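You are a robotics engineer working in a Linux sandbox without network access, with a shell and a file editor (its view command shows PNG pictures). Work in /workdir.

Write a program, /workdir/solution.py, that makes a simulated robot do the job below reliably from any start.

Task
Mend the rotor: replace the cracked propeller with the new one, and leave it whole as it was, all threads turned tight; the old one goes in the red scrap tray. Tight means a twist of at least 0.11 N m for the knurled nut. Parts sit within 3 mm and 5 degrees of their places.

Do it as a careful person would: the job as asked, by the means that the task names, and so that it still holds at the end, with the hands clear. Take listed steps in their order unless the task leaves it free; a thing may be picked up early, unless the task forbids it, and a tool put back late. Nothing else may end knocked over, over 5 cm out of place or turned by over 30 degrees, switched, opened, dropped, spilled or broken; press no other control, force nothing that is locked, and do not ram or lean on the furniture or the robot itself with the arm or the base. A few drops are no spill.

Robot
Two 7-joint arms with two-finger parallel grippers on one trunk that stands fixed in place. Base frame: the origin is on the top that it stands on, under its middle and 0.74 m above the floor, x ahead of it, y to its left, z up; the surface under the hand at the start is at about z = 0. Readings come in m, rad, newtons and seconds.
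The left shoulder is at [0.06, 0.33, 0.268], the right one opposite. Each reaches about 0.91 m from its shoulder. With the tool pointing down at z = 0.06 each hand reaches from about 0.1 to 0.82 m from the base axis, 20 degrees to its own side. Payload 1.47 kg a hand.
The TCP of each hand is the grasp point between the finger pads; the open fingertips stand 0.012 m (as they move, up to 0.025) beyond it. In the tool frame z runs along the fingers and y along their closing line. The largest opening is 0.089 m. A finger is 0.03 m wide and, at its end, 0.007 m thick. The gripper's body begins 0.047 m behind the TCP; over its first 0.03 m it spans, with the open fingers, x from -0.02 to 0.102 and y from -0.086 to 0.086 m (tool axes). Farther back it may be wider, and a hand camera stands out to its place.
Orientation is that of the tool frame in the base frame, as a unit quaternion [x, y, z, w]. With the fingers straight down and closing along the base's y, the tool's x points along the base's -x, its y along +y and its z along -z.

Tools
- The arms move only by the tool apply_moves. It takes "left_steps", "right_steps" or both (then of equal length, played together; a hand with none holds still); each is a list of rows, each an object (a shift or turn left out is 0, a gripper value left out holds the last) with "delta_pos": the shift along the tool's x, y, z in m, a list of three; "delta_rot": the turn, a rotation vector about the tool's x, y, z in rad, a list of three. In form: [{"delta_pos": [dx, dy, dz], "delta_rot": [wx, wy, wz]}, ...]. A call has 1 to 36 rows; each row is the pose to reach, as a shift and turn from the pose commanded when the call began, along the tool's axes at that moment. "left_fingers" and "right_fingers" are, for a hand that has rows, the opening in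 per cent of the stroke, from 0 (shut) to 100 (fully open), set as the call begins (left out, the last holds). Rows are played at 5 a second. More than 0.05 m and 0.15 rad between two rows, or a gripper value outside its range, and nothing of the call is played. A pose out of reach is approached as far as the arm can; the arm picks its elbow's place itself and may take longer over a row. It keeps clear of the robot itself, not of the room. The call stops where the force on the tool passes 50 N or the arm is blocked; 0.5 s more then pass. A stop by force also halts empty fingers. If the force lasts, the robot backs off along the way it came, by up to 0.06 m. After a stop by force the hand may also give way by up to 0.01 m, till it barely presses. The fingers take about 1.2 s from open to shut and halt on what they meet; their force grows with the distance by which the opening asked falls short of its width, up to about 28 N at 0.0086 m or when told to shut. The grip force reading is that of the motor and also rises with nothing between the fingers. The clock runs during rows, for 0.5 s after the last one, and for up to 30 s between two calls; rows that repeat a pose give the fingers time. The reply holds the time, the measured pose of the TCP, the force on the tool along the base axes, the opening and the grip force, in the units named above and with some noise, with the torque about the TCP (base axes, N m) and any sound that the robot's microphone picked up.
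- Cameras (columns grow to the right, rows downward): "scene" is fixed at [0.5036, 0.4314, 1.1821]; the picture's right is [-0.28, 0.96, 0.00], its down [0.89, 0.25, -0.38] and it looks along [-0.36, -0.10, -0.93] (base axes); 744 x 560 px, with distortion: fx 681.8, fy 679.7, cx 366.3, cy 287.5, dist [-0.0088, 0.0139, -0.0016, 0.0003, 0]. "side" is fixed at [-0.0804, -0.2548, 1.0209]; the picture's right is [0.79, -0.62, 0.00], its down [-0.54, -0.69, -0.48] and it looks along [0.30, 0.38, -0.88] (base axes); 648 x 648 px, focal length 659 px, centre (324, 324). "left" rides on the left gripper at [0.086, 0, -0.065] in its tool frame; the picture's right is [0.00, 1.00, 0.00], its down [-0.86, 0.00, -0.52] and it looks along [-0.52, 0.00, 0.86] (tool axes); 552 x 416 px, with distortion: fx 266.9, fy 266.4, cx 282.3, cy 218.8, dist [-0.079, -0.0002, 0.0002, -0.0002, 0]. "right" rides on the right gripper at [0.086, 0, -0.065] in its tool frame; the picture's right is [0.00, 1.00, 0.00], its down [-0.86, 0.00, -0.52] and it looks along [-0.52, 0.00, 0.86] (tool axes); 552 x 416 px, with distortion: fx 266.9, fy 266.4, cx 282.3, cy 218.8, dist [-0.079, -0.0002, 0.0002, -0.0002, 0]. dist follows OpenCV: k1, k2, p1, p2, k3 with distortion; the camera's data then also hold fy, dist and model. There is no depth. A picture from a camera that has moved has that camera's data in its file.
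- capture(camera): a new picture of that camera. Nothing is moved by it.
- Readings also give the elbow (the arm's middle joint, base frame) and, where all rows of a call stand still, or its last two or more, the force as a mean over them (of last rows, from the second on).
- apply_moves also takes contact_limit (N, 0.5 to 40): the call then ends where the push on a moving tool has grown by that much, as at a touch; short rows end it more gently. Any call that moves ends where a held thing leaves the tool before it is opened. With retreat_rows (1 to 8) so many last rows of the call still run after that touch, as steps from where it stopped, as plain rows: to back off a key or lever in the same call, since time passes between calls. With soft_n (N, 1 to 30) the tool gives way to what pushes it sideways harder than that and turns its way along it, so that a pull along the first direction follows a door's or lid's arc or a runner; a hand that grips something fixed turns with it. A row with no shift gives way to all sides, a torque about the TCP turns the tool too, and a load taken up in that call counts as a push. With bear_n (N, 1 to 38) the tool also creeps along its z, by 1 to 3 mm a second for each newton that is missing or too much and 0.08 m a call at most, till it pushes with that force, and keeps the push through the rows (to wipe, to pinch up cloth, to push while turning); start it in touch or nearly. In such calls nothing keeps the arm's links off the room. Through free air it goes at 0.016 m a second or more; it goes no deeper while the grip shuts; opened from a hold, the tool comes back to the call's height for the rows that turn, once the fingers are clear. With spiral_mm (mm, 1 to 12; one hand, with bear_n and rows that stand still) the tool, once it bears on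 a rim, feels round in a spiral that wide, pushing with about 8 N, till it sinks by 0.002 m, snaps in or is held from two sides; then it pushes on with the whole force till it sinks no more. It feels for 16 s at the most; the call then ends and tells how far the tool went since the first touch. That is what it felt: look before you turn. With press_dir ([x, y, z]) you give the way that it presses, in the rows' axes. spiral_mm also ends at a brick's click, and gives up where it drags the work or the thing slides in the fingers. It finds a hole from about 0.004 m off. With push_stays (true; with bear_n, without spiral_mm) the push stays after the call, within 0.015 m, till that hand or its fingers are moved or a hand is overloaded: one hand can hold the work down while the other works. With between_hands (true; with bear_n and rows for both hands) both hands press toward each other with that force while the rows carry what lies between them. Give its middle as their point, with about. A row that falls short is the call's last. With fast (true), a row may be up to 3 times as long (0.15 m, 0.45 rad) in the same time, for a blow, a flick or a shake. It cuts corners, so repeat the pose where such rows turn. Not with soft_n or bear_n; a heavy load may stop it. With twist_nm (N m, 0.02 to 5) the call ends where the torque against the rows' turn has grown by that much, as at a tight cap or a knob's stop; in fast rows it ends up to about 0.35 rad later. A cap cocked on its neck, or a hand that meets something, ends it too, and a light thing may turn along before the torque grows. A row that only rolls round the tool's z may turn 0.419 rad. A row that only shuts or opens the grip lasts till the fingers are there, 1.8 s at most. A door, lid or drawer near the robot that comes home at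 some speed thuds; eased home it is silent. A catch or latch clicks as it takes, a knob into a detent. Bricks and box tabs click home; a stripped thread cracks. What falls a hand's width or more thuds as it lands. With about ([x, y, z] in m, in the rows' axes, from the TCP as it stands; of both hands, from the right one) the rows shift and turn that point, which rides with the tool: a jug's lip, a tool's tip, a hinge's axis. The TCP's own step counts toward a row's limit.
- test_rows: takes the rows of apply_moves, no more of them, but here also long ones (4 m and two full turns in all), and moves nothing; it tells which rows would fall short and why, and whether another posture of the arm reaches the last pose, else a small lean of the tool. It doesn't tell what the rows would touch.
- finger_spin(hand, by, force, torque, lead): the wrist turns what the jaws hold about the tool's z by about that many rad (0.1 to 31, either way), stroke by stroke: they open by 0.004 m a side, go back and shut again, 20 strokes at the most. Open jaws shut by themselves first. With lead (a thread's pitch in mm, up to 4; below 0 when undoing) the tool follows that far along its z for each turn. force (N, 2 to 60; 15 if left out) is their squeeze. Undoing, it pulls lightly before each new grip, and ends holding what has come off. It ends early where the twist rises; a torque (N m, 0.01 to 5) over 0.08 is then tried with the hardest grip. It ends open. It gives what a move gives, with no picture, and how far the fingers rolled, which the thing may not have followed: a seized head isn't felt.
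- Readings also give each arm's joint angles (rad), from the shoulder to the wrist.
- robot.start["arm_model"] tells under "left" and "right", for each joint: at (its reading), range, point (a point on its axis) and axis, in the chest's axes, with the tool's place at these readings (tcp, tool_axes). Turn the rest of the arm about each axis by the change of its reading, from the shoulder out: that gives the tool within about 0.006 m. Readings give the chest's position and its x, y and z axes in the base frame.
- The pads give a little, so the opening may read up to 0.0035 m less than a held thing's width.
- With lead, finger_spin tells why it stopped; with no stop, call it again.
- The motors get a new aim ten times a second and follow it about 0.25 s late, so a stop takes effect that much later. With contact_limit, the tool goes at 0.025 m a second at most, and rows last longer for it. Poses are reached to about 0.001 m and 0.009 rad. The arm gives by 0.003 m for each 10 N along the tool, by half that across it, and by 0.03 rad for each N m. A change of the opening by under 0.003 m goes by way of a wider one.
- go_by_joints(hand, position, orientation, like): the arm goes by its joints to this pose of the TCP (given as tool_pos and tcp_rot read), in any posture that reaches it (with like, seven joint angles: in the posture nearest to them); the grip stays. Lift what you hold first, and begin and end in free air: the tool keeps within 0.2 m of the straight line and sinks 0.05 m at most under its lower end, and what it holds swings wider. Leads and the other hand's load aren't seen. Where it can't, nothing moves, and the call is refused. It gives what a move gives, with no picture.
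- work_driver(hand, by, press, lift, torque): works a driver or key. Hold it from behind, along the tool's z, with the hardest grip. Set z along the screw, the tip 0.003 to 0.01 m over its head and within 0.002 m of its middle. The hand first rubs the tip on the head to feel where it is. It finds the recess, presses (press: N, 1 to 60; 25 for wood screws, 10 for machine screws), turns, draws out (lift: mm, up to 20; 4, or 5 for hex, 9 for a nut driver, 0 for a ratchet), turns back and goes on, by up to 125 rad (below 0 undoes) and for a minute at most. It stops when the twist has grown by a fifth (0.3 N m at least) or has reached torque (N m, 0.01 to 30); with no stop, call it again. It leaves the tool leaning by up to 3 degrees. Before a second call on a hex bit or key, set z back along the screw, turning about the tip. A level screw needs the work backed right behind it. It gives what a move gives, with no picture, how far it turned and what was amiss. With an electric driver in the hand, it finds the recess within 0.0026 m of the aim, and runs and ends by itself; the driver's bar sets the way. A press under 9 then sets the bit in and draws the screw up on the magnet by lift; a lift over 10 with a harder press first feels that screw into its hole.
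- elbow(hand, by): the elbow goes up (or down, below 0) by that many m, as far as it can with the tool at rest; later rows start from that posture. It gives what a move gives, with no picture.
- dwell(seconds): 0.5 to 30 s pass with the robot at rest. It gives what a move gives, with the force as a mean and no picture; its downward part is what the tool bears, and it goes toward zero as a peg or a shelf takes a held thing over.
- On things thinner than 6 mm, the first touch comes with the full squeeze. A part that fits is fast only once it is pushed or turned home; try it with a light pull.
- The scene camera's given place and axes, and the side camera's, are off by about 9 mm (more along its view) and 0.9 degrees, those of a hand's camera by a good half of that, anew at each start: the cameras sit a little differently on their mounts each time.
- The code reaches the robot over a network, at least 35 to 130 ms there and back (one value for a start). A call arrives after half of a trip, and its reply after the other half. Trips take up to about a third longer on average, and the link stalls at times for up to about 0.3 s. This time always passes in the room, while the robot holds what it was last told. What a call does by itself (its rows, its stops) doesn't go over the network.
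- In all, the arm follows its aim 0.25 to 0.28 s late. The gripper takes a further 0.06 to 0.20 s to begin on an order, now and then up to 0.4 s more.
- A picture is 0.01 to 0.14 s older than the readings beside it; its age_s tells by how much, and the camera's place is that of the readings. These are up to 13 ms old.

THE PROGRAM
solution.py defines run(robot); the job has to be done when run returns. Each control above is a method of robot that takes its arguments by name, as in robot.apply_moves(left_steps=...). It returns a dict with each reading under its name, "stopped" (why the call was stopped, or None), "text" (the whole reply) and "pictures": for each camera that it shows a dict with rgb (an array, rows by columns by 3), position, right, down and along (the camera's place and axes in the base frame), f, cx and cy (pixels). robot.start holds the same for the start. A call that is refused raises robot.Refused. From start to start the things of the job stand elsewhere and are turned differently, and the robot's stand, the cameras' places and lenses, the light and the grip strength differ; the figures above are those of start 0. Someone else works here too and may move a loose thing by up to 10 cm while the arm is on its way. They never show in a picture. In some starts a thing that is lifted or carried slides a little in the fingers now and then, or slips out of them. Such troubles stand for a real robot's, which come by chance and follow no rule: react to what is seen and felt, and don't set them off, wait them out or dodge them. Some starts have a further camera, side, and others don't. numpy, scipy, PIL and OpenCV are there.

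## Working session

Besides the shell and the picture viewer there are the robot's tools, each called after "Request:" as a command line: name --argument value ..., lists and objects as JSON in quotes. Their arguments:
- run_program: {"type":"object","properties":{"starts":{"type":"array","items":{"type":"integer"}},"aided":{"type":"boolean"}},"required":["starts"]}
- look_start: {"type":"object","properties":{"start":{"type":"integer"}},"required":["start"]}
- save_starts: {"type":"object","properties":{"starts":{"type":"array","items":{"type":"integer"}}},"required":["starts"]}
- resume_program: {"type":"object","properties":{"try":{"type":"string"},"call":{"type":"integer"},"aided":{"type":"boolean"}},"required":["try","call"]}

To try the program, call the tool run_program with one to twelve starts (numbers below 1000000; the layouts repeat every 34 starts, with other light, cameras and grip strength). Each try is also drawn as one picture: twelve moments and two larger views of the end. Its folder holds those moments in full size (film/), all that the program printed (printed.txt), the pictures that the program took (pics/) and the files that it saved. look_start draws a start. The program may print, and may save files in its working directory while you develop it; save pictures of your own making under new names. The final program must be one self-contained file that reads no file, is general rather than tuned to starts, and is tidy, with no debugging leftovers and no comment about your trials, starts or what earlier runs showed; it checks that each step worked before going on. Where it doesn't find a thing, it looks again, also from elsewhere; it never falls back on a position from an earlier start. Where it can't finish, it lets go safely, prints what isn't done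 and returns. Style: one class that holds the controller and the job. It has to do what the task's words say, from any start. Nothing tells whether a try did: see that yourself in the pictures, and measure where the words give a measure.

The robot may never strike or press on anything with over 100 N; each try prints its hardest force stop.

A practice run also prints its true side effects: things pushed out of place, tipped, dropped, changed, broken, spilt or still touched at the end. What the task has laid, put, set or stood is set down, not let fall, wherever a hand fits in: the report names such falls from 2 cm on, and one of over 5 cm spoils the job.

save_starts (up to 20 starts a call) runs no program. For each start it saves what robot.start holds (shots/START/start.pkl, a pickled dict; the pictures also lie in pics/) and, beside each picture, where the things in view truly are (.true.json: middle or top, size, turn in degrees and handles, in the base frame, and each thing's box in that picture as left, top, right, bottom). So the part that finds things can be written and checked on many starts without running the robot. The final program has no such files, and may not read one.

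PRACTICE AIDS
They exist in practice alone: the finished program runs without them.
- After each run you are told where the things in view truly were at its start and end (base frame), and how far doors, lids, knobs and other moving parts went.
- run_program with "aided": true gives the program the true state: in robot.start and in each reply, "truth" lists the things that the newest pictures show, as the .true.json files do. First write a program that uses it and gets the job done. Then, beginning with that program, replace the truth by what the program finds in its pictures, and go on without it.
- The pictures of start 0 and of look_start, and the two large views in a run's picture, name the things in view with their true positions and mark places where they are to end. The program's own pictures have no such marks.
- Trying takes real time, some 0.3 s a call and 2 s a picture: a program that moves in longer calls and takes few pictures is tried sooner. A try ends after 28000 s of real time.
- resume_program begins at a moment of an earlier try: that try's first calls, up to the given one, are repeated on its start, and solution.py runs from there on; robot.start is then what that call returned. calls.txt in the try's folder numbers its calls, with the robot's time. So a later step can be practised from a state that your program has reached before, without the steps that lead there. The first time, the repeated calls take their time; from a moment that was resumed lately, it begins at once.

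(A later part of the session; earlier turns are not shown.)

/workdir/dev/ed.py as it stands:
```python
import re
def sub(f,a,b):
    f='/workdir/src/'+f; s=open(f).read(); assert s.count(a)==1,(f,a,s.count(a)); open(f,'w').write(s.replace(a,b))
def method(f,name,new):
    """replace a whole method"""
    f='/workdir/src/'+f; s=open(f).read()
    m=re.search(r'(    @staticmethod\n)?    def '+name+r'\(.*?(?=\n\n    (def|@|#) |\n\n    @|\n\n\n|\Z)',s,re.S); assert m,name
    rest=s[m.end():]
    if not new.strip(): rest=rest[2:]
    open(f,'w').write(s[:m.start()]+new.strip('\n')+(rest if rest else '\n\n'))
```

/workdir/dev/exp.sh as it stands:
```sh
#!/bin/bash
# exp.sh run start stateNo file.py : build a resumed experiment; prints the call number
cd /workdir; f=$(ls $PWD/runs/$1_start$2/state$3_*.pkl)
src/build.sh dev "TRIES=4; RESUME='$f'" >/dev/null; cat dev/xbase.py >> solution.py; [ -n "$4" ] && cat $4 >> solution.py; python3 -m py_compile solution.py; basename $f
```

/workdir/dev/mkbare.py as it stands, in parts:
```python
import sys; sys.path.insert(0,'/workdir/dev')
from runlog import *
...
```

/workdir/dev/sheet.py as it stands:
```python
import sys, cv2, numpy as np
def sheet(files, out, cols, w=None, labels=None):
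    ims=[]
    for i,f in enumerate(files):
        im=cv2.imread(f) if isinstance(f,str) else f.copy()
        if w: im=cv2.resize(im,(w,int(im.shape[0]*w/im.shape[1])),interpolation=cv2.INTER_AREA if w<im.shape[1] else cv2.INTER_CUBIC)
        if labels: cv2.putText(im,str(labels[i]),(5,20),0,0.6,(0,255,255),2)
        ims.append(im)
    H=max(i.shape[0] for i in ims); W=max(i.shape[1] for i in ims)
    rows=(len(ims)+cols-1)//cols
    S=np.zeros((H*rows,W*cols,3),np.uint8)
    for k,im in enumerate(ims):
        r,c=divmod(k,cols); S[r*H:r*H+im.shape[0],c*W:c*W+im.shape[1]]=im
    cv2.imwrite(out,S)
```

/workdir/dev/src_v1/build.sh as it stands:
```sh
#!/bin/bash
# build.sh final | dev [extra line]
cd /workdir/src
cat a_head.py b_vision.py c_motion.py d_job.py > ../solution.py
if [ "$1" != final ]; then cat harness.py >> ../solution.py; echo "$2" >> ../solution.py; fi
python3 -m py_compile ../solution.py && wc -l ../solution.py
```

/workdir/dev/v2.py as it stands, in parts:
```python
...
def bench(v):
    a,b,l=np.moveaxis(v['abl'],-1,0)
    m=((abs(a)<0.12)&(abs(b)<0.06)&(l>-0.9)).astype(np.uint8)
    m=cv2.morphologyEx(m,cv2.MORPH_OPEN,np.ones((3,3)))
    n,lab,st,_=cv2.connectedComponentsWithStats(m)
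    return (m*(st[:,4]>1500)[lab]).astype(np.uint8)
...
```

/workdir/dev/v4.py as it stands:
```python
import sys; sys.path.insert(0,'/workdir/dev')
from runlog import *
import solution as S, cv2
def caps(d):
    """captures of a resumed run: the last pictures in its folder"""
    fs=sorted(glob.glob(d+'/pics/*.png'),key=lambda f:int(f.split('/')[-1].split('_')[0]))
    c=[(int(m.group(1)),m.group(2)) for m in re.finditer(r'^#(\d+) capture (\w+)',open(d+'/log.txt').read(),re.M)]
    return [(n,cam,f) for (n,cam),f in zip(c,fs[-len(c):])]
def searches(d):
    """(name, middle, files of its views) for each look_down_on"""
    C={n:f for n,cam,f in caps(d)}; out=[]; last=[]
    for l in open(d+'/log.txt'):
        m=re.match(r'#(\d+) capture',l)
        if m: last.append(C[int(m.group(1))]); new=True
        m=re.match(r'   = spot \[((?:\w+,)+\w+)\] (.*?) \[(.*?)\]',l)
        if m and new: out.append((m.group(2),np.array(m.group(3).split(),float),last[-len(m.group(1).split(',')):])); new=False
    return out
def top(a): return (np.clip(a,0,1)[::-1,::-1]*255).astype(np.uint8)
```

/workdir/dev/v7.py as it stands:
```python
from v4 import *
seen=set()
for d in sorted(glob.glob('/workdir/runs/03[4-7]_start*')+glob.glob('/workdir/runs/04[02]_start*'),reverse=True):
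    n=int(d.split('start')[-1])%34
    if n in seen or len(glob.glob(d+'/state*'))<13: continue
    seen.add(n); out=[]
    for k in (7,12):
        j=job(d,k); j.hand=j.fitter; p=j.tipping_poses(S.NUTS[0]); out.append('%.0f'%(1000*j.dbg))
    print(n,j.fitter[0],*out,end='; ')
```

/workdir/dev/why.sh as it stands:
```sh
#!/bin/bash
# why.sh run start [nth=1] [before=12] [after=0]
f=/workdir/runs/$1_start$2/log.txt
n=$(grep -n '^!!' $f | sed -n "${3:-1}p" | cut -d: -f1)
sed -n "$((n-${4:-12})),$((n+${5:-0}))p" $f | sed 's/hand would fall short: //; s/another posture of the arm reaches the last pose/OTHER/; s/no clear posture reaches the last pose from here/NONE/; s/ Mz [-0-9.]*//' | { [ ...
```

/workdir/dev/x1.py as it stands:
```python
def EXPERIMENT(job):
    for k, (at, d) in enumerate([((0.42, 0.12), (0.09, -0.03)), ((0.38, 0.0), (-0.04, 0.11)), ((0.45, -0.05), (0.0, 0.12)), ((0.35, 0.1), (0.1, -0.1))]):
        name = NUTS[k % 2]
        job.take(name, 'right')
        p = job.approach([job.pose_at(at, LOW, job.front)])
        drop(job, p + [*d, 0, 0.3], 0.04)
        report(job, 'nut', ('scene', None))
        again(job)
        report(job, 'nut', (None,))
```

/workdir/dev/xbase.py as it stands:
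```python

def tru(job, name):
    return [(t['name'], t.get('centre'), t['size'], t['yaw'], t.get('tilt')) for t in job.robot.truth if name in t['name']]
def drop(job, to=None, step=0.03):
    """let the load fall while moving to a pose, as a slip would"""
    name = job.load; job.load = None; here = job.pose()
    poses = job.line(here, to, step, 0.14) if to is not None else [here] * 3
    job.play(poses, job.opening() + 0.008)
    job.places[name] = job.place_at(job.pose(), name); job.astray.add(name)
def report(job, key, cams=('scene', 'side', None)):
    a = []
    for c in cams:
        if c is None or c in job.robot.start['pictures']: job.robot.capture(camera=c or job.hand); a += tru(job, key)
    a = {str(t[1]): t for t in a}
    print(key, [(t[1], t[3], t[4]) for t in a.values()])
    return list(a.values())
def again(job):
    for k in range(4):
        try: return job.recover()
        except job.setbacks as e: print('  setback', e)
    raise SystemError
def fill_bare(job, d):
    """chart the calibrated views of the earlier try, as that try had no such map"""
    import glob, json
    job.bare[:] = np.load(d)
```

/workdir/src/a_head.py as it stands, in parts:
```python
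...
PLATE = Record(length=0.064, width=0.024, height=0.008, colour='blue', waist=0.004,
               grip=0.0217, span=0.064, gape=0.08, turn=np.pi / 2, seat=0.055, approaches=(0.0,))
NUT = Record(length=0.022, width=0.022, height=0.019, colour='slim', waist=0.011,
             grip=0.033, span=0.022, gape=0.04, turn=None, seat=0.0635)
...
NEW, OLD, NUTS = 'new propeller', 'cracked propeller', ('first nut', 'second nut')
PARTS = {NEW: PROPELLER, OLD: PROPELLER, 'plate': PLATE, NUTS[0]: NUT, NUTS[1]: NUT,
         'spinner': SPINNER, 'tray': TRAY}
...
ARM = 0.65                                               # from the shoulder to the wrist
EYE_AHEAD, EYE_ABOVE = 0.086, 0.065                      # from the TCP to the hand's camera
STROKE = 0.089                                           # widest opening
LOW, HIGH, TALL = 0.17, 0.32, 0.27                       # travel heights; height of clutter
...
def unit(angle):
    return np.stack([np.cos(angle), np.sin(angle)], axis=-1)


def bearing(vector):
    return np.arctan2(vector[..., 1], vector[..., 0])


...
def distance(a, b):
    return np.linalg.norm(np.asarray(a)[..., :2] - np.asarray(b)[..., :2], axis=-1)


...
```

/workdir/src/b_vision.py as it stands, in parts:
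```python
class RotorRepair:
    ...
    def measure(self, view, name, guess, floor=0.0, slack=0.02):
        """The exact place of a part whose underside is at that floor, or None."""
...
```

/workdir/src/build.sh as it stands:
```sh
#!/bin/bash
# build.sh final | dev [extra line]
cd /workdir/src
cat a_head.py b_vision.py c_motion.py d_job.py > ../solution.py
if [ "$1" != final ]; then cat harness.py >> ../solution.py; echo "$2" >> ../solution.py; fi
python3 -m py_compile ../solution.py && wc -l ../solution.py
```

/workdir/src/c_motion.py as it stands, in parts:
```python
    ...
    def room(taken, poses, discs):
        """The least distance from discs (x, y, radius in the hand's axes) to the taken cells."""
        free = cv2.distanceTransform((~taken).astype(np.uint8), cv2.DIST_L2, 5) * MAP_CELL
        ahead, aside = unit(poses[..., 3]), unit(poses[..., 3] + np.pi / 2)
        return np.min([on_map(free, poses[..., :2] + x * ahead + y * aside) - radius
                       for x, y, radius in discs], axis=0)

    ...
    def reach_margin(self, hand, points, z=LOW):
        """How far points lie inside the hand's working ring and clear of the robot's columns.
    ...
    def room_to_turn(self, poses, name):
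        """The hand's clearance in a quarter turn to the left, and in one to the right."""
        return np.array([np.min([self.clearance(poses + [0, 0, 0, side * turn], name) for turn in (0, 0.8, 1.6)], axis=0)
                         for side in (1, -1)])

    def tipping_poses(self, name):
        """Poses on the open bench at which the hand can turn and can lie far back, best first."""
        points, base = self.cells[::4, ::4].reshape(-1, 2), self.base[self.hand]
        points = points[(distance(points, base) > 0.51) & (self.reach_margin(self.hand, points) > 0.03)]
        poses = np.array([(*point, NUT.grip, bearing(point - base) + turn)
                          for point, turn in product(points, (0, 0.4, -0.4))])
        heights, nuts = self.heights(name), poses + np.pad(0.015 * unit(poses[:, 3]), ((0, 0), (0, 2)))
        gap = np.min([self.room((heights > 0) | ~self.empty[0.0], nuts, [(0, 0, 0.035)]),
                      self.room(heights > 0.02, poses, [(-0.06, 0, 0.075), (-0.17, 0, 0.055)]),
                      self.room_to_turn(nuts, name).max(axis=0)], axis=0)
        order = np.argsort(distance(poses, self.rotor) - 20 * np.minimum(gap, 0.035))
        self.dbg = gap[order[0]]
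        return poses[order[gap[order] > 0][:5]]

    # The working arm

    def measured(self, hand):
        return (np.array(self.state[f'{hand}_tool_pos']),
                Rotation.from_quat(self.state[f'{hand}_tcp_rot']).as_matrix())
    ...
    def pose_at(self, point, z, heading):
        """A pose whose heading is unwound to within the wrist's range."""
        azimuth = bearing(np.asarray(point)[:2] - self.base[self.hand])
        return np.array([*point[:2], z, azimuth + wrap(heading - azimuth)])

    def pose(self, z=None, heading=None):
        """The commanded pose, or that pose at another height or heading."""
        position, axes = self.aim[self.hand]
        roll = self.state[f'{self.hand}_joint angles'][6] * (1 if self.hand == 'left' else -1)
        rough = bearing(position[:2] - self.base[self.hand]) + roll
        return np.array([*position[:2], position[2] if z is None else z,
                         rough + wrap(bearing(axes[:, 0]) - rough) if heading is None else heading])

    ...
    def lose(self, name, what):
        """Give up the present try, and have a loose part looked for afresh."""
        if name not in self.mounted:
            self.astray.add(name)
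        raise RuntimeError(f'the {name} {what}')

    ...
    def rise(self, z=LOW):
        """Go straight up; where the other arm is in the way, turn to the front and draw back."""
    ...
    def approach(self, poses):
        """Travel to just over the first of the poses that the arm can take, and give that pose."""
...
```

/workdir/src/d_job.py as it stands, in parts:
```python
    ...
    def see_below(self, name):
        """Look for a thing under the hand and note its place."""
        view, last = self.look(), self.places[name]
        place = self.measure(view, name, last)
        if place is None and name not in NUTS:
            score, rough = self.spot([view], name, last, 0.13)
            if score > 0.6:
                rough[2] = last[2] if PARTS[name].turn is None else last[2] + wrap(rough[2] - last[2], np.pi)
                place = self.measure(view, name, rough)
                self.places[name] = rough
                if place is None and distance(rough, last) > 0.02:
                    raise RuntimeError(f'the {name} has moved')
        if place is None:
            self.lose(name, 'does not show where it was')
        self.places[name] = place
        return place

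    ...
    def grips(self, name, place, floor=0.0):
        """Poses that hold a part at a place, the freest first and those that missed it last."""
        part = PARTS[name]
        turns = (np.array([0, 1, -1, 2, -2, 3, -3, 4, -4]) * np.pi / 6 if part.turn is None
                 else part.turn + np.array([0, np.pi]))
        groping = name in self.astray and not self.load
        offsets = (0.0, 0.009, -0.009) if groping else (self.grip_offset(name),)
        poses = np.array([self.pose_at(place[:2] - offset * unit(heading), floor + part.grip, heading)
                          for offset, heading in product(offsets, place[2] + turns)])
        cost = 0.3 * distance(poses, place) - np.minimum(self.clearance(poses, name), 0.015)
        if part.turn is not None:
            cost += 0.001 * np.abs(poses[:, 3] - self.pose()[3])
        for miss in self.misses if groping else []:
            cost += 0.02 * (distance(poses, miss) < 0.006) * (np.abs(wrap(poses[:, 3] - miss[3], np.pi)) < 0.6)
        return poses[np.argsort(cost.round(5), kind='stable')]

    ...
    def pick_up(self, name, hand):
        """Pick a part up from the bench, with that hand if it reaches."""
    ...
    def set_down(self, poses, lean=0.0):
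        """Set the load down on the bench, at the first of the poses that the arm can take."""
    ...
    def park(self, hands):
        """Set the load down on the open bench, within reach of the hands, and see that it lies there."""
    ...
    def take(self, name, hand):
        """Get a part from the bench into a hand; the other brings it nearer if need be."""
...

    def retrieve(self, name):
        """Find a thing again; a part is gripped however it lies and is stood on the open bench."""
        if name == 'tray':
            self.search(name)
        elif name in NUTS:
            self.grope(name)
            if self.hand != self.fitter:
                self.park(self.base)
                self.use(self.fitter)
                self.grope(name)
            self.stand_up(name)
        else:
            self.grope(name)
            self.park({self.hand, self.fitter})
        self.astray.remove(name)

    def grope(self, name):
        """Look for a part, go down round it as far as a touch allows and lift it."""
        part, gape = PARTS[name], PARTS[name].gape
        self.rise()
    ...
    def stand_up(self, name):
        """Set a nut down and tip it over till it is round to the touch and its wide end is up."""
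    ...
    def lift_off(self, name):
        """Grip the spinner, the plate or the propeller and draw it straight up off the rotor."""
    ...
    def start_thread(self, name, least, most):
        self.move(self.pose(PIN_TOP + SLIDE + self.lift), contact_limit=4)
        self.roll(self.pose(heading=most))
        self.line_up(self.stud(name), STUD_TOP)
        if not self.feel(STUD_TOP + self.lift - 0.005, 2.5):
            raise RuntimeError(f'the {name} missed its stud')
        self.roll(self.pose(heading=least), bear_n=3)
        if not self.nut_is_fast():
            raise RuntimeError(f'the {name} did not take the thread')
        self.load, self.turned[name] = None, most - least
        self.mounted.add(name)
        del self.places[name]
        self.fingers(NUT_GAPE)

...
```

```bash
cd /workdir/dev; cat > /tmp/e.py <<'EOF'
import sys; sys.path.insert(0,'/workdir/dev')
from ed import *
method('c_motion.py','tipping_poses','''
    def tipping_poses(self, name):
        """Poses on the open bench at which the hand can turn and can lie far back, best first."""
        points = self.cells[::4, ::4].reshape(-1, 2)
        points = points[self.reach_margin(self.hand, points) > 0.03]
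        poses = np.array([(*point, NUT.grip, bearing(point - self.base[self.hand]) + turn)
                          for point, turn in product(points, np.linspace(-1.2, 1.2, 7))])
        poses = poses[self.reach_margin(self.hand, poses[:, :2] - WRIST * unit(poses[:, 3])) > -0.04]
        heights = self.heights(name, *self.mounted)
        nuts = poses + np.pad(0.015 * unit(poses[:, 3]), ((0, 0), (0, 2)))
        gap = np.min([self.room((heights > 0) | ~self.empty[0.0], nuts, [(0, 0, 0.035)]),
                      self.room(heights > 0.02, poses, [(-0.06, 0, 0.075)]),
                      self.room(heights > 0.06, poses, [(-0.15, 0, 0.055), (-WRIST, 0, 0.04)]),
                      self.room_to_turn(nuts, name).max(axis=0)], axis=0)
        order = np.argsort(distance(poses, self.rotor) - 20 * np.minimum(gap, 0.035))
        self.dbg = gap[order[0]]
        return poses[order[gap[order] > 0][:5]]
''')
sub('a_head.py',"EYE_AHEAD, EYE_ABOVE =","WRIST = 0.22                                             # from the wrist to the TCP\nEYE_AHEAD, EYE_ABOVE =")
EOF
python3 /tmp/e.py; cd /workdir; src/build.sh final; cd dev; time python3 v7.py; cat x2.py
```

```text
1338 ../solution.py
27 r 40 40; 23 r 22 42; 15 r 9 37; 9 r 43 43; 32 r 9 26; 31 r 14 15; 30 r 2 34; 28 r 27 27; 25 r 1 1; 22 r 27 37; 8 r 31 40; 26 r 39 36; 21 r 12 42; 20 r 9 45; 2 r 16 26; 19 r 39 36; 18 r 12 41; 17 r 12 32; 14 r 17 23; 13 r -6 36; 12 r 25 35; 11 r 12 35; 6 r 29 42; 4 r 17 30; 33 r 12 32; 3 r 10 40; 29 r 16 35; 16 r 35 36; 10 r -3 36; 5 r 19 37; 1 r 29 36; 0 r 7 34; 7 r 37 37; def EXPERIMENT(job):
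    base = job.base['right']
    for r, az, turns in ((0.40, 0.75, (0, 0.8, 1.6, -0.8, -1.2)), (0.46, 0.8, (0, 0.8, 1.6, -0.8))):
        for turn in turns:
            try:
                job.approach([job.pose_at(base + r * unit(az), LOW, az + turn)])
                job.tip(1.05); job.move(job.pose(0.1), contact_limit=5); ok = 'ok'
            except RuntimeError as e: ok = str(e) + job.state['text'][-160:]
            print(r, turn, ok, round(job.lean, 2), np.round(job.state['right_joint angles'], 2), np.round(job.state['right_elbow'], 2))
    job.rise(); job.tip(0.0)
real	0m23.336s
user	0m19.782s
sys	0m3.728s
```

```bash
cd /workdir/dev; cat > /tmp/e.py <<'EOF'
import sys; sys.path.insert(0,'/workdir/dev')
from ed import *
sub('c_motion.py',"        self.dbg = gap[order[0]]\n","")
sub('d_job.py',"""        self.astray.remove(name)
""","""        self.astray.remove(name)
        if name in NUTS and OLD in self.mounted:         # the old propeller will need the open bench
            self.pick_up(name, self.fitter)
            self.park([self.fitter])
""")
EOF
python3 /tmp/e.py; cd /workdir; dev/exp.sh 040 8 07 dev/x1.py
```

```text
state07_213.pkl
```

Request:
resume_program --try "040_start8" --call 213 --aided true

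```text
start 8: the program ran to its end; ended at 1128 s after 437 calls; force stops 0; side effects: none; picture: runs/048_start8/film.png
truly, at the start (base frame, m): new propeller middle [0.243, -0.012, 0.007], turned -175.0 degrees; clamp plate middle [0.245, 0.3, 0.059], turned -90.0 degrees; spinner middle [0.245, 0.3, 0.091], turned -90.0 degrees; cracked propeller middle [0.245, 0.3, 0.049], turned -90.0 degrees; red scrap tray top [0.281, 0.692, 0.004], turned -103.0 degrees; rotor leaflet middle [0.552, 0.308, 0.133], turned -79.0 degrees
truly, at the end (base frame, m): new propeller middle [0.243, -0.012, 0.007], turned -175.0 degrees; clamp plate middle [0.245, 0.3, 0.059], turned -90.0 degrees; knurled nut middle [0.179, 0.08, 0.01], turned -15.0 degrees; knurled nut middle [0.301, 0.081, 0.01], turned 135.0 degrees; spinner middle [0.359, 0.16, 0.028], turned -120.0 degrees; cracked propeller middle [0.245, 0.3, 0.049], turned -90.0 degrees; red scrap tray top [0.281, 0.692, 0.004], turned -103.0 degrees; rotor leaflet middle [0.552, 0.308, 0.133], turned -79.0 degrees; scrap tray middle [0.281, 0.692, 0.015], turned -103.0 degrees
nut [([0.457, 0.109, 0.01], -89.0, 0), ([0.301, 0.079, 0.01], -19.0, 0)]
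nut [([0.181, 0.08, 0.01], -55.0, 0), ([0.301, 0.079, 0.01], -19.0, 0)]
nut [([0.181, 0.08, 0.01], -55.0, 0), ([0.366, 0.043, 0.01], -85.0, 0)]
nut [([0.181, 0.08, 0.01], -55.0, 0), ([0.299, 0.082, 0.01], 100.0, 0)]
nut [([0.443, -0.001, 0.01], -42.0, 0), ([0.299, 0.082, 0.01], 100.0, 0)]
nut [([0.179, 0.08, 0.01], -15.0, 0), ([0.299, 0.082, 0.01], 100.0, 0)]
nut [([0.179, 0.08, 0.01], -15.0, 0), ([0.387, 0.062, 0.011], 46.0, 90)]
nut [([0.179, 0.08, 0.01], -15.0, 0), ([0.301, 0.081, 0.01], 135.0, 0)]
calls 650 sim 1128 real 514 cpu 31
```

```bash
cd /workdir; grep -E '^>>|^!!|= squeeze|= search' runs/048_start8/log.txt | cut -c1-90 | grep -v '>> use\|>> lower\|>> grasp' | tail -42
```

```text
>> recover
>> retrieve second nut
>> grope second nut
   = search second nut -> 0.0000
>> stand_up second nut
>> set_down <(5, 4)>
   = squeeze 1.8190 0.0300 -> 0.0217
   = squeeze 3.3898 0.0300 -> 0.0215
   = squeeze 3.3898 0.0390 -> 0.0216
>> pick_up second nut right
>> park [right]
>> set_down [[0.3    0.08   0.033  1.5672],[0.3    0.08   0.033  2.0908],[ 0.18    0.16   
>> pick_up first nut right
>> recover
>> retrieve first nut
>> grope first nut
   = search first nut -> 0.0000
>> stand_up first nut
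>> set_down <(5, 4)>
   = squeeze 2.4722 0.0300 -> 0.0212
   = squeeze 0.9014 0.0300 -> 0.0212
   = squeeze 0.9014 0.0390 -> 0.0209
>> pick_up first nut right
>> park [right]
>> set_down [[ 0.18    0.08    0.033  -0.0036],[0.18  0.08  0.033 0.52 ],[0.22   0.06   0.
>> pick_up second nut right
>> recover
>> retrieve second nut
>> grope second nut
   = search second nut -> 0.0000
>> stand_up second nut
>> set_down <(5, 4)>
   = squeeze 1.8190 0.0300 -> 0.0233
   = squeeze 3.3898 0.0300 -> 0.0192
>> tip_over second nut 1.8190
>> set_down <(5, 4)> 1.0500
   = squeeze 1.8194 0.0300 -> 0.0209
   = squeeze 0.2486 0.0300 -> 0.0210
   = squeeze 0.2486 0.0390 -> 0.0213
>> pick_up second nut right
>> park [right]
>> set_down [[0.3    0.08   0.033  1.5672],[0.3    0.08   0.033  2.0908],[ 0.18    0.16   
```

```bash
cd /workdir; cat > dev/x3.py <<'EOF'
def EXPERIMENT(job):
    def go(name, key, at, d, turn=0.3):
        p = job.approach([job.pose_at(at, LOW, job.pose()[3])])
        drop(job, p + [*d, 0, turn], 0.03)
        job.rise(0.25)
        report(job, key, ('scene', None))
        try: again(job)
        except SystemError: print('FAILED'); report(job, key, ('scene', None)); raise
        report(job, key, (None,))
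    job.lift_off('plate'); job.rise()
    go('plate', 'plate', (0.3, 0.16), (0.05, -0.08))
    job.take('plate', 'right')
    go('plate', 'plate', (0.4, 0.1), (0.0, -0.1), 0.5)
    job.lift_off(OLD); job.rise()
    go(OLD, 'cracked', (0.3, 0.2), (0.0, -0.06), 0.2)
    job.take('spinner', 'right')
    go('spinner', 'spinner', (0.42, 0.05), (0.0, -0.1), 0.3)
    job.take(NEW, 'right')
    go(NEW, 'new', (0.36, 0.0), (0.0, 0.06), 0.3)
EOF
dev/exp.sh 040 8 07 dev/x3.py
```

```text
state07_213.pkl
```

Request:
resume_program --try "040_start8" --call 213 --aided true

```text
start 8: the program ran to its end; ended at 693 s after 180 calls; force stops 0; side effects: none; picture: runs/049_start8/film.png
truly, at the start (base frame, m): new propeller middle [0.243, -0.012, 0.007], turned -175.0 degrees; clamp plate middle [0.245, 0.3, 0.059], turned -90.0 degrees; spinner middle [0.245, 0.3, 0.091], turned -90.0 degrees; cracked propeller middle [0.245, 0.3, 0.049], turned -90.0 degrees; red scrap tray top [0.281, 0.692, 0.004], turned -103.0 degrees; rotor leaflet middle [0.552, 0.308, 0.133], turned -79.0 degrees
truly, at the end (base frame, m): new propeller middle [0.243, -0.012, 0.007], turned -175.0 degrees; clamp plate middle [0.483, 0.098, 0.004], turned 19.0 degrees; knurled nut middle [0.181, 0.08, 0.01], turned -109.0 degrees; knurled nut middle [0.301, 0.079, 0.01], turned -19.0 degrees; spinner middle [0.361, 0.159, 0.028], turned -121.0 degrees; cracked propeller middle [0.245, 0.3, 0.049], turned -90.0 degrees; red scrap tray top [0.281, 0.692, 0.004], turned -103.0 degrees; rotor leaflet middle [0.563, 0.314, 0.133], turned -76.0 degrees; notepad middle [0.64, -0.27, 0.004], turned -96.0 degrees; scrap tray middle [0.281, 0.692, 0.015], turned -103.0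 degrees
plate [([0.296, 0.157, 0.004], -101.0, 180)]
plate [([0.448, 0.08, 0.004], -88.0, 180)]
plate [([0.454, 0.09, 0.004], 22.0, 0)]
  setback the plate is not between the fingers
  setback the plate is not between the fingers
  setback the plate is not between the fingers
  setback the plate is not between the fingers
FAILED
plate [([0.483, 0.098, 0.004], 19.0, 0)]
calls 393 sim 693 real 175 cpu 15
```

```bash
cd /workdir; W=230 dev/why.sh 049 8 1 24 12; ls runs/049_start8/pics | tail -8
```

```text
#291 t=524 R n=19  [0.399, -0.0012, 0.3205] psi 178.7 F [-0.3, -0.1, 0.9] op 0.0886
#292 capture right
#294 t=528 R n=14  [0.3998, 0.0, 0.3188] psi 90.0 F [0.8, -0.1, 0.4] op 0.0886
#295 capture right
#297 t=532 R n=14  [0.3994, 0.001, 0.3194] psi -1.8 F [0.7, 0.1, 0.1] op 0.0886
#298 capture right
#300 t=535 R n=14  [0.3996, -0.0002, 0.3192] psi -90.5 F [-0.1, -0.2, 0.4] op 0.0886
#301 capture right
   = spot [right,right,right,right] plate [0.4 0. ] 0.2500 0.0000 -> [0.8920,[0.4583 0.0905 0.2656]]
   = spot [right,right,right,right] plate [0.4 0. ] 0.2500 0.0150 -> [0.8204,[0.4516 0.0845 0.2656]]
   = spot [right,right,right,right] plate [0.4 0. ] 0.2500 0.0300 -> [0.6908,[0.445  0.0786 0.2656]]
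   = spot [right,right,right,right] plate [0.4 0. ] 0.2500 0.0450 -> [0.5518,[0.4411 0.0775 0.2656]]
   = spot [right,right,right,right] plate [0.4 0. ] 0.2500 0.0600 -> [0.4111,[0.4421 0.0736 0.2656]]
   = search plate -> 0.0000
#302 t=538 R n=5 {'f': 89.89} [0.3996, -0.0002, 0.3192] psi -90.5 F [-0.1, 0.2, 0.9] op 0.0796
#304 t=540 R n=2  [0.4299, 0.0446, 0.321] psi -82.6 F [-1.0, 0.2, 0.3] op 0.0796
#305 t=541 R n=1  [0.4298, 0.0447, 0.3207] psi -82.7 F [0.5, -0.5, 0.2] op 0.0796
#306 t=542 R n=2  [0.4591, 0.0903, 0.3209] psi -74.8 F [0.2, 0.0, -0.8] op 0.0796
#307 t=544 R n=6  [0.4589, 0.0906, 0.1706] psi -74.9 F [0.8, 0.1, 0.8] op 0.0796
#308 t=550 R n=5 {'cl': 5} [0.4582, 0.0906, 0.0392] psi -74.9 F [0.4, 0.7, -1.1] op 0.0796 ['row 5: touch']
>> grasp plate -0.0120
#309 t=552 R n=5 {'f': 0.0} [0.458, 0.0907, 0.0404] psi -74.9 F [-0.8, -0.3, 0.8] op 0.0
#310 t=555 R n=5 {'f': 89.89} [0.458, 0.0907, 0.0404] psi -74.9 F [-0.5, 0.2, 0.1] op 0.0804
!! grasp: RuntimeError the plate is not between the fingers
>> recover
>> retrieve plate
>> grope plate
#311 t=557 R n=4  [0.4587, 0.0853, 0.1688] psi -74.9 F [-0.2, 0.1, -0.9] op 0.08
#312 t=558 R n=5 {'f': 100.0} [0.4591, 0.0856, 0.1696] psi -74.9 F [-0.8, 0.3, 0.5] op 0.0888
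#314 t=560 R n=4  [0.4565, 0.0892, 0.3221] psi -75.0 F [-0.1, 0.7, 0.8] op 0.0888
#315 t=562 R n=6  [0.4583, 0.09, 0.3198] psi -34.4 F [-0.1, 0.0, -0.6] op 0.0888
#316 t=564 R n=6  [0.4572, 0.09, 0.3199] psi 6.3 F [0.6, -0.3, 0.1] op 0.0888
#317 t=566 R n=8  [0.4593, 0.0903, 0.3195] psi 46.7 F [-0.1, 0.4, -0.6] op 0.0888
#319 t=571 R n=19  [0.4581, 0.09, 0.3198] psi -179.0 F [-0.2, 0.7, -0.1] op 0.0888
#320 capture right
   T rotor leaflet [0.553, 0.309, 0.133] -78.0 0;
428_right.json
428_right.png
431_right.json
431_right.png
441_scene.json
441_scene.png
442_right.json
442_right.png
```

```bash
cd /workdir; grep -n 'leaflet\|cl.: 5} \[0.4[5-9]' runs/049_start8/log.txt | cut -c1-210 | head -20; python3 - <<'EOF'
import sys; sys.path.insert(0,'/workdir/dev')
from v4 import *
from sheet import sheet
C={n:f for n,c,f in caps('/workdir/runs/049_start8')}
sheet([cv2.imread(C[n]) for n in (292,295,298)]+[cv2.imread('/workdir/runs/049_start8/pics/441_scene.png')],'/tmp/a.png',2,w=552)
EOF
```

```text
16:   T new propeller [0.243, -0.012, 0.007] -175.0 0; clamp plate [0.296, 0.157, 0.004] -101.0 180; knurled nut [0.181, 0.08, 0.01] -109.0 0; knurled nut [0.301, 0.079, 0.01] -19.0 0; spinner [0.361, 0.159, 0.
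115:#308 t=550 R n=5 {'cl': 5} [0.4582, 0.0906, 0.0392] psi -74.9 F [0.4, 0.7, -1.1] Mz 0.02 op 0.0796 ['row 5: touch'] q 0.61 0.62 0.23 1.77 E 0.23 -0.20 0.48
131:   T rotor leaflet [0.553, 0.309, 0.133] -78.0 0;
148:#334 t=595 R n=5 {'cl': 5} [0.4531, 0.0965, 0.0282] psi -74.8 F [0.6, -0.6, -0.1] Mz 0.01 op 0.08 ['row 5: touch'] q 0.64 0.64 0.21 1.77 E 0.23 -0.20 0.47
164:   T clamp plate [0.455, 0.09, 0.004] 22.0 0; rotor leaflet [0.554, 0.309, 0.133] -78.0 0;
182:#361 t=642 R n=5 {'cl': 5} [0.4576, 0.0805, 0.0264] psi -74.6 F [0.0, -0.3, -0.7] Mz 0.0 op 0.0795 ['row 5: touch'] q 0.63 0.62 0.19 1.81 E 0.22 -0.20 0.48
198:   T clamp plate [0.483, 0.098, 0.004] 19.0 0; rotor leaflet [0.562, 0.313, 0.133] -76.0 0;
217:#389 t=688 R n=5 {'cl': 5} [0.4835, 0.0988, 0.0505] psi -74.8 F [-0.9, 0.4, -0.1] Mz 0.0 op 0.0802 ['row 5: touch'] q 0.64 0.66 0.18 1.65 E 0.23 -0.19 0.47
223:   T rotor leaflet [0.563, 0.314, 0.133] -76.0 0;
```

View /tmp/a.png

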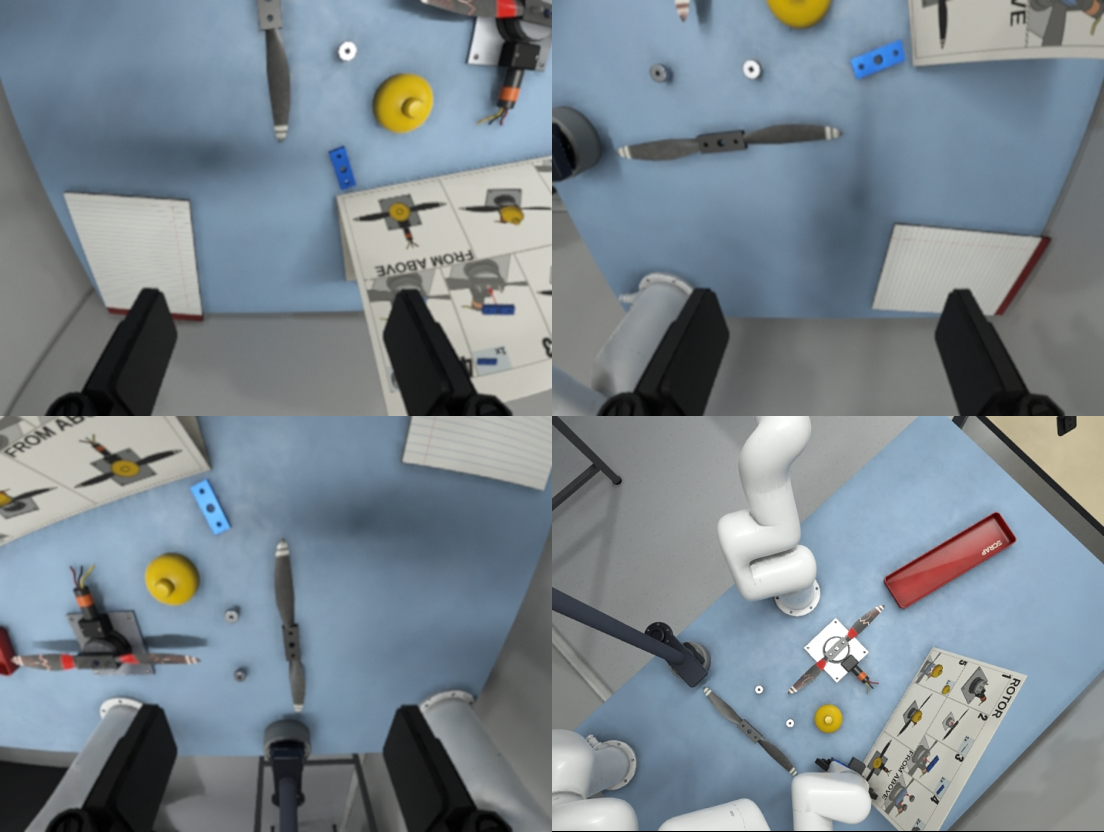

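```bash
cd /workdir/dev; cat > /tmp/e.py <<'EOF'
import sys; sys.path.insert(0,'/workdir/dev')
from ed import *
sub('d_job.py',"""        part = PARTS[name]
        turns = (np.array([0, 1, -1, 2, -2, 3, -3, 4, -4]) * np.pi / 6 if part.turn is None
                 else part.turn + np.array([0, np.pi]))
        groping = name in self.astray and not self.load
""","""        part, groping = PARTS[name], name in self.astray and not self.load
        if part.turn is None:
            turns = np.array([0, 1, -1, 2, -2, 3, -3, 4, -4]) * np.pi / 6
        else:
            turns = part.turn + np.arange(0, 2, 0.5 if groping and part is PLATE else 1) * np.pi
""")
EOF
python3 /tmp/e.py; cd /workdir; dev/exp.sh 040 8 07 dev/x3.py
```

```text
state07_213.pkl
```

Request:
resume_program --try "040_start8" --call 213 --aided true

```text
start 8: the program ran to its end; ended at 563 s after 105 calls; force stops 0; side effects: none; picture: runs/050_start8/film.png
truly, at the start (base frame, m): new propeller middle [0.243, -0.012, 0.007], turned -175.0 degrees; clamp plate middle [0.245, 0.3, 0.059], turned -90.0 degrees; spinner middle [0.245, 0.3, 0.091], turned -90.0 degrees; cracked propeller middle [0.245, 0.3, 0.049], turned -90.0 degrees; red scrap tray top [0.281, 0.692, 0.004], turned -103.0 degrees; rotor leaflet middle [0.552, 0.308, 0.133], turned -79.0 degrees
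truly, at the end (base frame, m): new propeller middle [0.243, -0.012, 0.007], turned -175.0 degrees; clamp plate middle [0.431, 0.079, 0.012], turned -93.0 degrees; knurled nut middle [0.181, 0.08, 0.01], turned -109.0 degrees; knurled nut middle [0.301, 0.079, 0.01], turned -19.0 degrees; spinner middle [0.363, 0.158, 0.028], turned -122.0 degrees; cracked propeller middle [0.245, 0.3, 0.049], turned -90.0 degrees; red scrap tray top [0.281, 0.692, 0.004], turned -103.0 degrees; rotor leaflet middle [0.552, 0.308, 0.133], turned -79.0 degrees; notepad middle [0.64, -0.27, 0.004], turned -96.0 degrees; scrap tray middle [0.281, 0.692, 0.015], turned -103.0 degrees
plate [([0.315, 0.155, 0.012], -91.0, 90)]
plate [([0.431, 0.079, 0.012], -93.0, 90)]
job.run()
    ~~~~~~~~~~^^^^^
  File "solution.py", line 1466, in EXPERIMENT
    job.take('plate', 'right')
    ~~~~~~~~^^^^^^^^^^^^^^^^^^
  File "solution.py", line 980, in take
    self.pick_up(name, hand)
    ~~~~~~~~~~~~^^^^^^^^^^^^
  File "solution.py", line 1389, in wrapped
    try: r = fn(self, *a, **k)
             ~~^^^^^^^^^^^^^^^
  File "solution.py", line 921, in pick_up
    place = self.see_below(name)
  File "solution.py", line 817, in see_below
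    self.lose(name, 'does not show where it was')
    ~~~~~~~~~^^^^^^^^^^^^^^^^^^^^^^^^^^^^^^^^^^^^
  File "solution.py", line 579, in lose
    raise RuntimeError(f'the {name} {what}')
RuntimeError: the plate does not show where it was

calls 318 sim 563 real 225 cpu 10
```

```bash
cd /workdir/dev; cat > /tmp/e.py <<'EOF'
import sys; sys.path.insert(0,'/workdir/dev')
from ed import *
method('d_job.py','retrieve','''
    def retrieve(self, name):
        """Find a thing again; a part is gripped however it lies and is laid on the open bench."""
        (self.search if name == 'tray' else self.grope)(name)
        if name in NUTS:
            self.stand_up(name)
        elif name == 'plate':                            # set down aslant, it cannot stay on its edge
            self.set_down(self.tipping_poses(name), 0.5)
        elif self.load:
            self.park({self.hand, self.fitter})
        self.astray.remove(name)
        if name in ('plate', *NUTS) and OLD in self.mounted:    # that will need the open bench
            self.take(name, self.fitter)
            self.park([self.fitter])
''')
sub('d_job.py',"""            cost += 0.001 * np.abs(poses[:, 3] - self.pose()[3])
""","""            cost += (0.001 * np.abs(poses[:, 3] - self.pose()[3])
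                     + 0.005 * np.abs(np.sin(poses[:, 3] - place[2] - part.turn)))
""")
sub('c_motion.py',"""        points = self.cells[::4, ::4].reshape(-1, 2)
        points = points[self.reach_margin(self.hand, points) > 0.03]
        poses = np.array([(*point, NUT.grip, bearing(point - self.base[self.hand]) + turn)
                          for point, turn in product(points, np.linspace(-1.2, 1.2, 7))])
        poses = poses[self.reach_margin(self.hand, poses[:, :2] - WRIST * unit(poses[:, 3])) > -0.04]
""","""        points, base = self.cells[::4, ::4].reshape(-1, 2), self.base[self.hand]
        points = points[self.reach_margin(self.hand, points) > 0.03]
        poses = np.array([(*point, NUT.grip, bearing(point - base) + turn)
                          for point, turn in product(points, np.linspace(-1.2, 1.2, 7))])
        wrists = poses[:, :2] - WRIST * unit(poses[:, 3])
        poses = poses[(distance(wrists, base) > 0.31) & (self.reach_margin(self.hand, wrists) > -0.04)]
""")
EOF
python3 /tmp/e.py; cd /workdir; cat > dev/x3.py <<'EOF'
def go(job, name, key, at, d, turn=0.3):
    try:
        p = job.approach([job.pose_at(at, LOW, job.pose()[3])])
        drop(job, p + [*d, 0, turn], 0.03)
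        job.rise(0.25)
        report(job, key, ('scene', None))
        again(job)
    except (SystemError, RuntimeError) as e: print('FAILED', e); report(job, key, ('scene', None)); raise SystemError
    report(job, key, (None,))
def take(job, name, hand='right'):
    _persist(job, job.take, name, hand)
def EXPERIMENT(job):
    job.lift_off('plate'); job.rise()
    go(job, 'plate', 'plate', (0.3, 0.16), (0.05, -0.08))
    take(job, 'plate')
    go(job, 'plate', 'plate', (0.4, 0.1), (0.0, -0.1), 0.5)
    job.lift_off(OLD); job.rise()
    go(job, OLD, 'cracked', (0.3, 0.2), (0.0, -0.06), 0.2)
    take(job, 'spinner')
    go(job, 'spinner', 'spinner', (0.42, 0.05), (0.0, -0.1), 0.3)
    take(job, NEW)
    go(job, NEW, 'new', (0.36, 0.0), (0.0, 0.06), 0.3)
EOF
dev/exp.sh 040 8 07 dev/x3.py
```

```text
state07_213.pkl
```

Request:
resume_program --try "040_start8" --call 213 --aided true

```text
start 8: the program ran to its end; ended at 1121 s after 447 calls; force stops 0; side effects: none; picture: runs/051_start8/film.png
truly, at the start (base frame, m): new propeller middle [0.243, -0.012, 0.007], turned -175.0 degrees; clamp plate middle [0.245, 0.3, 0.059], turned -90.0 degrees; spinner middle [0.245, 0.3, 0.091], turned -90.0 degrees; cracked propeller middle [0.245, 0.3, 0.049], turned -90.0 degrees; red scrap tray top [0.281, 0.692, 0.004], turned -103.0 degrees; rotor leaflet middle [0.552, 0.308, 0.133], turned -79.0 degrees
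truly, at the end (base frame, m): new propeller middle [0.258, 0.0, 0.007], turned -180.0 degrees; clamp plate middle [0.439, 0.082, 0.004], turned -90.0 degrees; knurled nut middle [0.181, 0.08, 0.01], turned -109.0 degrees; knurled nut middle [0.284, 0.08, 0.011], turned -106.0 degrees; spinner middle [0.361, 0.16, 0.028], turned -170.0 degrees; cracked propeller middle [0.375, -0.081, 0.007], turned -169.0 degrees; red scrap tray top [0.281, 0.692, 0.004], turned -103.0 degrees; rotor leaflet middle [0.553, 0.309, 0.133], turned -78.0 degrees; scrap tray middle [0.281, 0.692, 0.015], turned -103.0 degrees
plate [([0.294, 0.144, 0.004], -122.0, 0)]
plate [([0.438, 0.079, 0.004], 90.0, 0)]
plate [([0.405, 0.118, 0.004], -96.0, 180)]
plate [([0.438, 0.081, 0.004], -90.0, 180)]
cracked [([0.285, 0.202, 0.025], -99.0, 20)]
cracked [([0.375, -0.081, 0.007], -169.0, 0)]
spinner [([0.405, 0.048, 0.032], -138.0, 7)]
spinner [([0.361, 0.16, 0.028], -170.0, 0)]
Trying again: the new propeller has moved.
Trying again: the new propeller has moved.
Trying again: the new propeller does not show where it was.
new [([0.325, 0.038, 0.007], -141.0, 1)]
new [([0.258, 0.0, 0.007], -180.0, 0)]
calls 660 sim 1121 real 1005 cpu 43
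```

```bash
cd /workdir; W=200 dev/why.sh 051 8 1 8 0; echo; W=200 dev/why.sh 051 8 2 9 0;echo; W=200 dev/why.sh 051 8 3 7 0; python3 - <<'EOF'
import sys; sys.path.insert(0,'/workdir/dev')
from v4 import *
from sheet import sheet
C={n:f for n,c,f in caps('/workdir/runs/051_start8')}
L=open('/workdir/runs/051_start8/log.txt').read().split('\n'); last=None; out=[]
for l in L:
    m=re.match(r'#(\d+) capture',l)
    if m: last=int(m.group(1))
    if l.startswith('!!'): out.append(last)
print(out)
sheet([cv2.imread(C[n]) for n in out],'/tmp/a.png',3,w=552)
EOF
```

```text
#558 t=951 R n=3  [0.2994, 0.0729, 0.1724] psi -12.2 F [-0.1, 0.0, -0.4] op 0.0435
#559 t=953 R n=5  [0.2394, -0.013, 0.1706] psi 5.6 F [0.1, 0.3, -0.6] op 0.0435
#560 capture right
   = hole_pair right [ 0.242 -0.01   0.1  ] 0.0130 0.0200 -> None
   = measure right new propeller [ 0.242 -0.01   0.1  ] -> None
   = spot [right] new propeller [ 0.242 -0.01   0.1  ] 0.1300 -> [0.6367,[0.201  0.0006 3.    ]]
   = hole_pair right [ 0.201   0.0006 -0.1416] 0.0130 0.0200 -> None
   = measure right new propeller [ 0.201   0.0006 -0.1416] -> None
!! pick_up: RuntimeError the new propeller has moved

#561 t=955 R n=5 {'f': 49.44} [0.2395, -0.0128, 0.1706] psi 5.6 F [0.3, -0.2, 0.4] op 0.0435
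#563 t=957 R n=4  [0.2008, -0.0004, 0.1701] psi -7.8 F [0.1, -1.1, -0.5] op 0.0435
#564 capture right
   = hole_pair right [ 0.201   0.0006 -0.1416] 0.0130 0.0200 -> None
   = measure right new propeller [ 0.201   0.0006 -0.1416] -> None
   = spot [right] new propeller [ 0.201   0.0006 -0.1416] 0.1300 -> [0.6319,[0.137  0.0144 3.    ]]
   = hole_pair right [ 0.137   0.0144 -0.1416] 0.0130 0.0200 -> None
   = measure right new propeller [ 0.137   0.0144 -0.1416] -> None
!! pick_up: RuntimeError the new propeller has moved

#565 t=959 R n=5 {'f': 49.44} [0.2009, -0.0003, 0.1701] psi -7.8 F [-0.1, 0.2, -0.6] op 0.0435
#568 t=962 R n=4  [0.1378, 0.0169, 0.1719] psi -8.3 F [-0.2, 0.0, -0.2] op 0.0435
#569 capture right
   = hole_pair right [ 0.137   0.0144 -0.1416] 0.0130 0.0200 -> None
   = measure right new propeller [ 0.137   0.0144 -0.1416] -> None
   = spot [right] new propeller [ 0.137   0.0144 -0.1416] 0.1300 -> [0.4711,[0.0766 0.0214 2.95  ]]
!! pick_up: RuntimeError the new propeller does not show where it was
[560, 564, 569]
```

View /tmp/a.png

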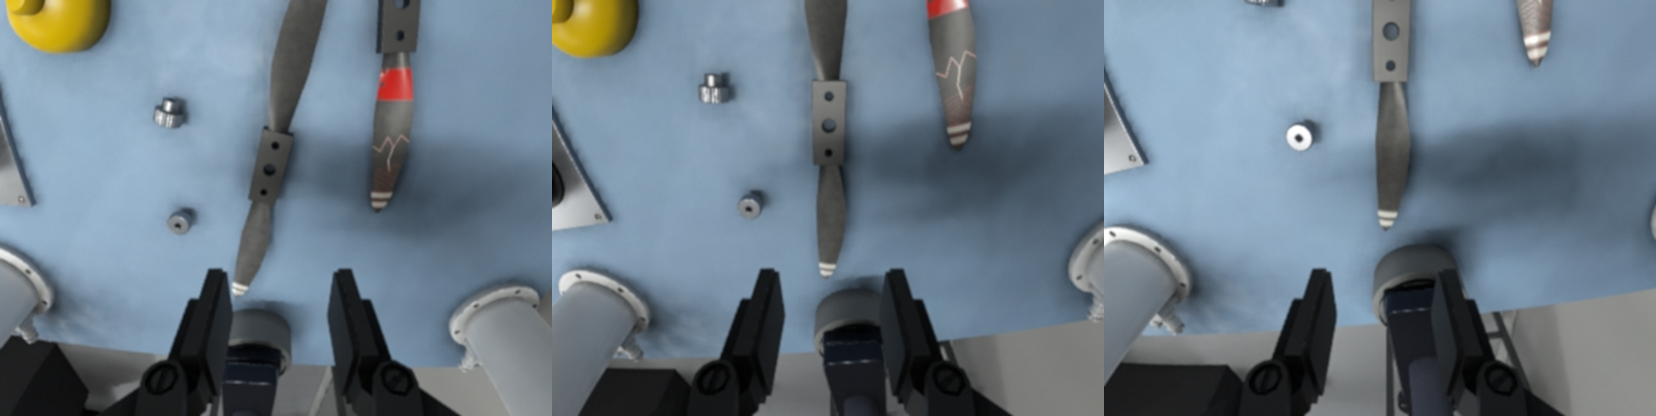

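```bash
cd /workdir; cat runs/03[4-9]_start*/printed.txt runs/04[0-4]_start*/printed.txt | grep -i 'trying\|stopped' | cut -c1-80 | sort | uniq -c | sort -rn | head -20; cat > /tmp/e.py <<'EOF'
import sys; sys.path.insert(0,'/workdir/dev')
from ed import *
sub('d_job.py',"place = self.measure(view, name, rough)\n","place = self.measure(view, name, rough, slack=0.06)\n")
sub('d_job.py',"raise RuntimeError(f'the {name} missed its stud')","self.lose(name, 'missed its stud')")
sub('d_job.py',"raise RuntimeError(f'the {name} did not take the thread')","self.lose(name, 'did not take the thread')")
EOF
python3 /tmp/e.py; src/build.sh dev "TRIES=6"
```

```text
     20 Trying again: the right arm cannot get to where it is needed.
     15 Trying again: the left arm cannot get to where it is needed.
     14 Trying again: it found no way there; nothing moved.
     13 Trying again: the arm was stopped on its way.
      4 Stopped: the right arm cannot get to where it is needed. Not done: measure the r
      4 Stopped: the left arm cannot get to where it is needed. Not done: scrap the crac
      3 Trying again: the second nut was not where it had been.
      3 Trying again: the cracked propeller slipped out of the fingers.
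      2 Trying again: the views of the hand camera disagree.
      2 Trying again: the plate has moved.
      2 Trying again: the first nut did not show clearly.
      2 Trying again: the cracked propeller did not come to rest at the right height.
      2 Stopped: the right arm cannot get to where it is needed. Not done: take off the 
      2 Stopped: the arm was stopped on its way. Not done: fit the plate; screw on the f
      2 Stopped: it found no way there; nothing moved. Not done: find the rotor, the new
      1 apply_moves {} t 610.8 [[0.3117, -0.0291, 0.172], [0.5, 0.2, -0.1], [-0.01, -0.0
      1 Trying again: the spinner did not go home.
      1 Trying again: the second nut slipped out of the fingers.
      1 Trying again: the second nut has moved.
      1 Trying again: the plate was not where it had been.
1426 ../solution.py
```

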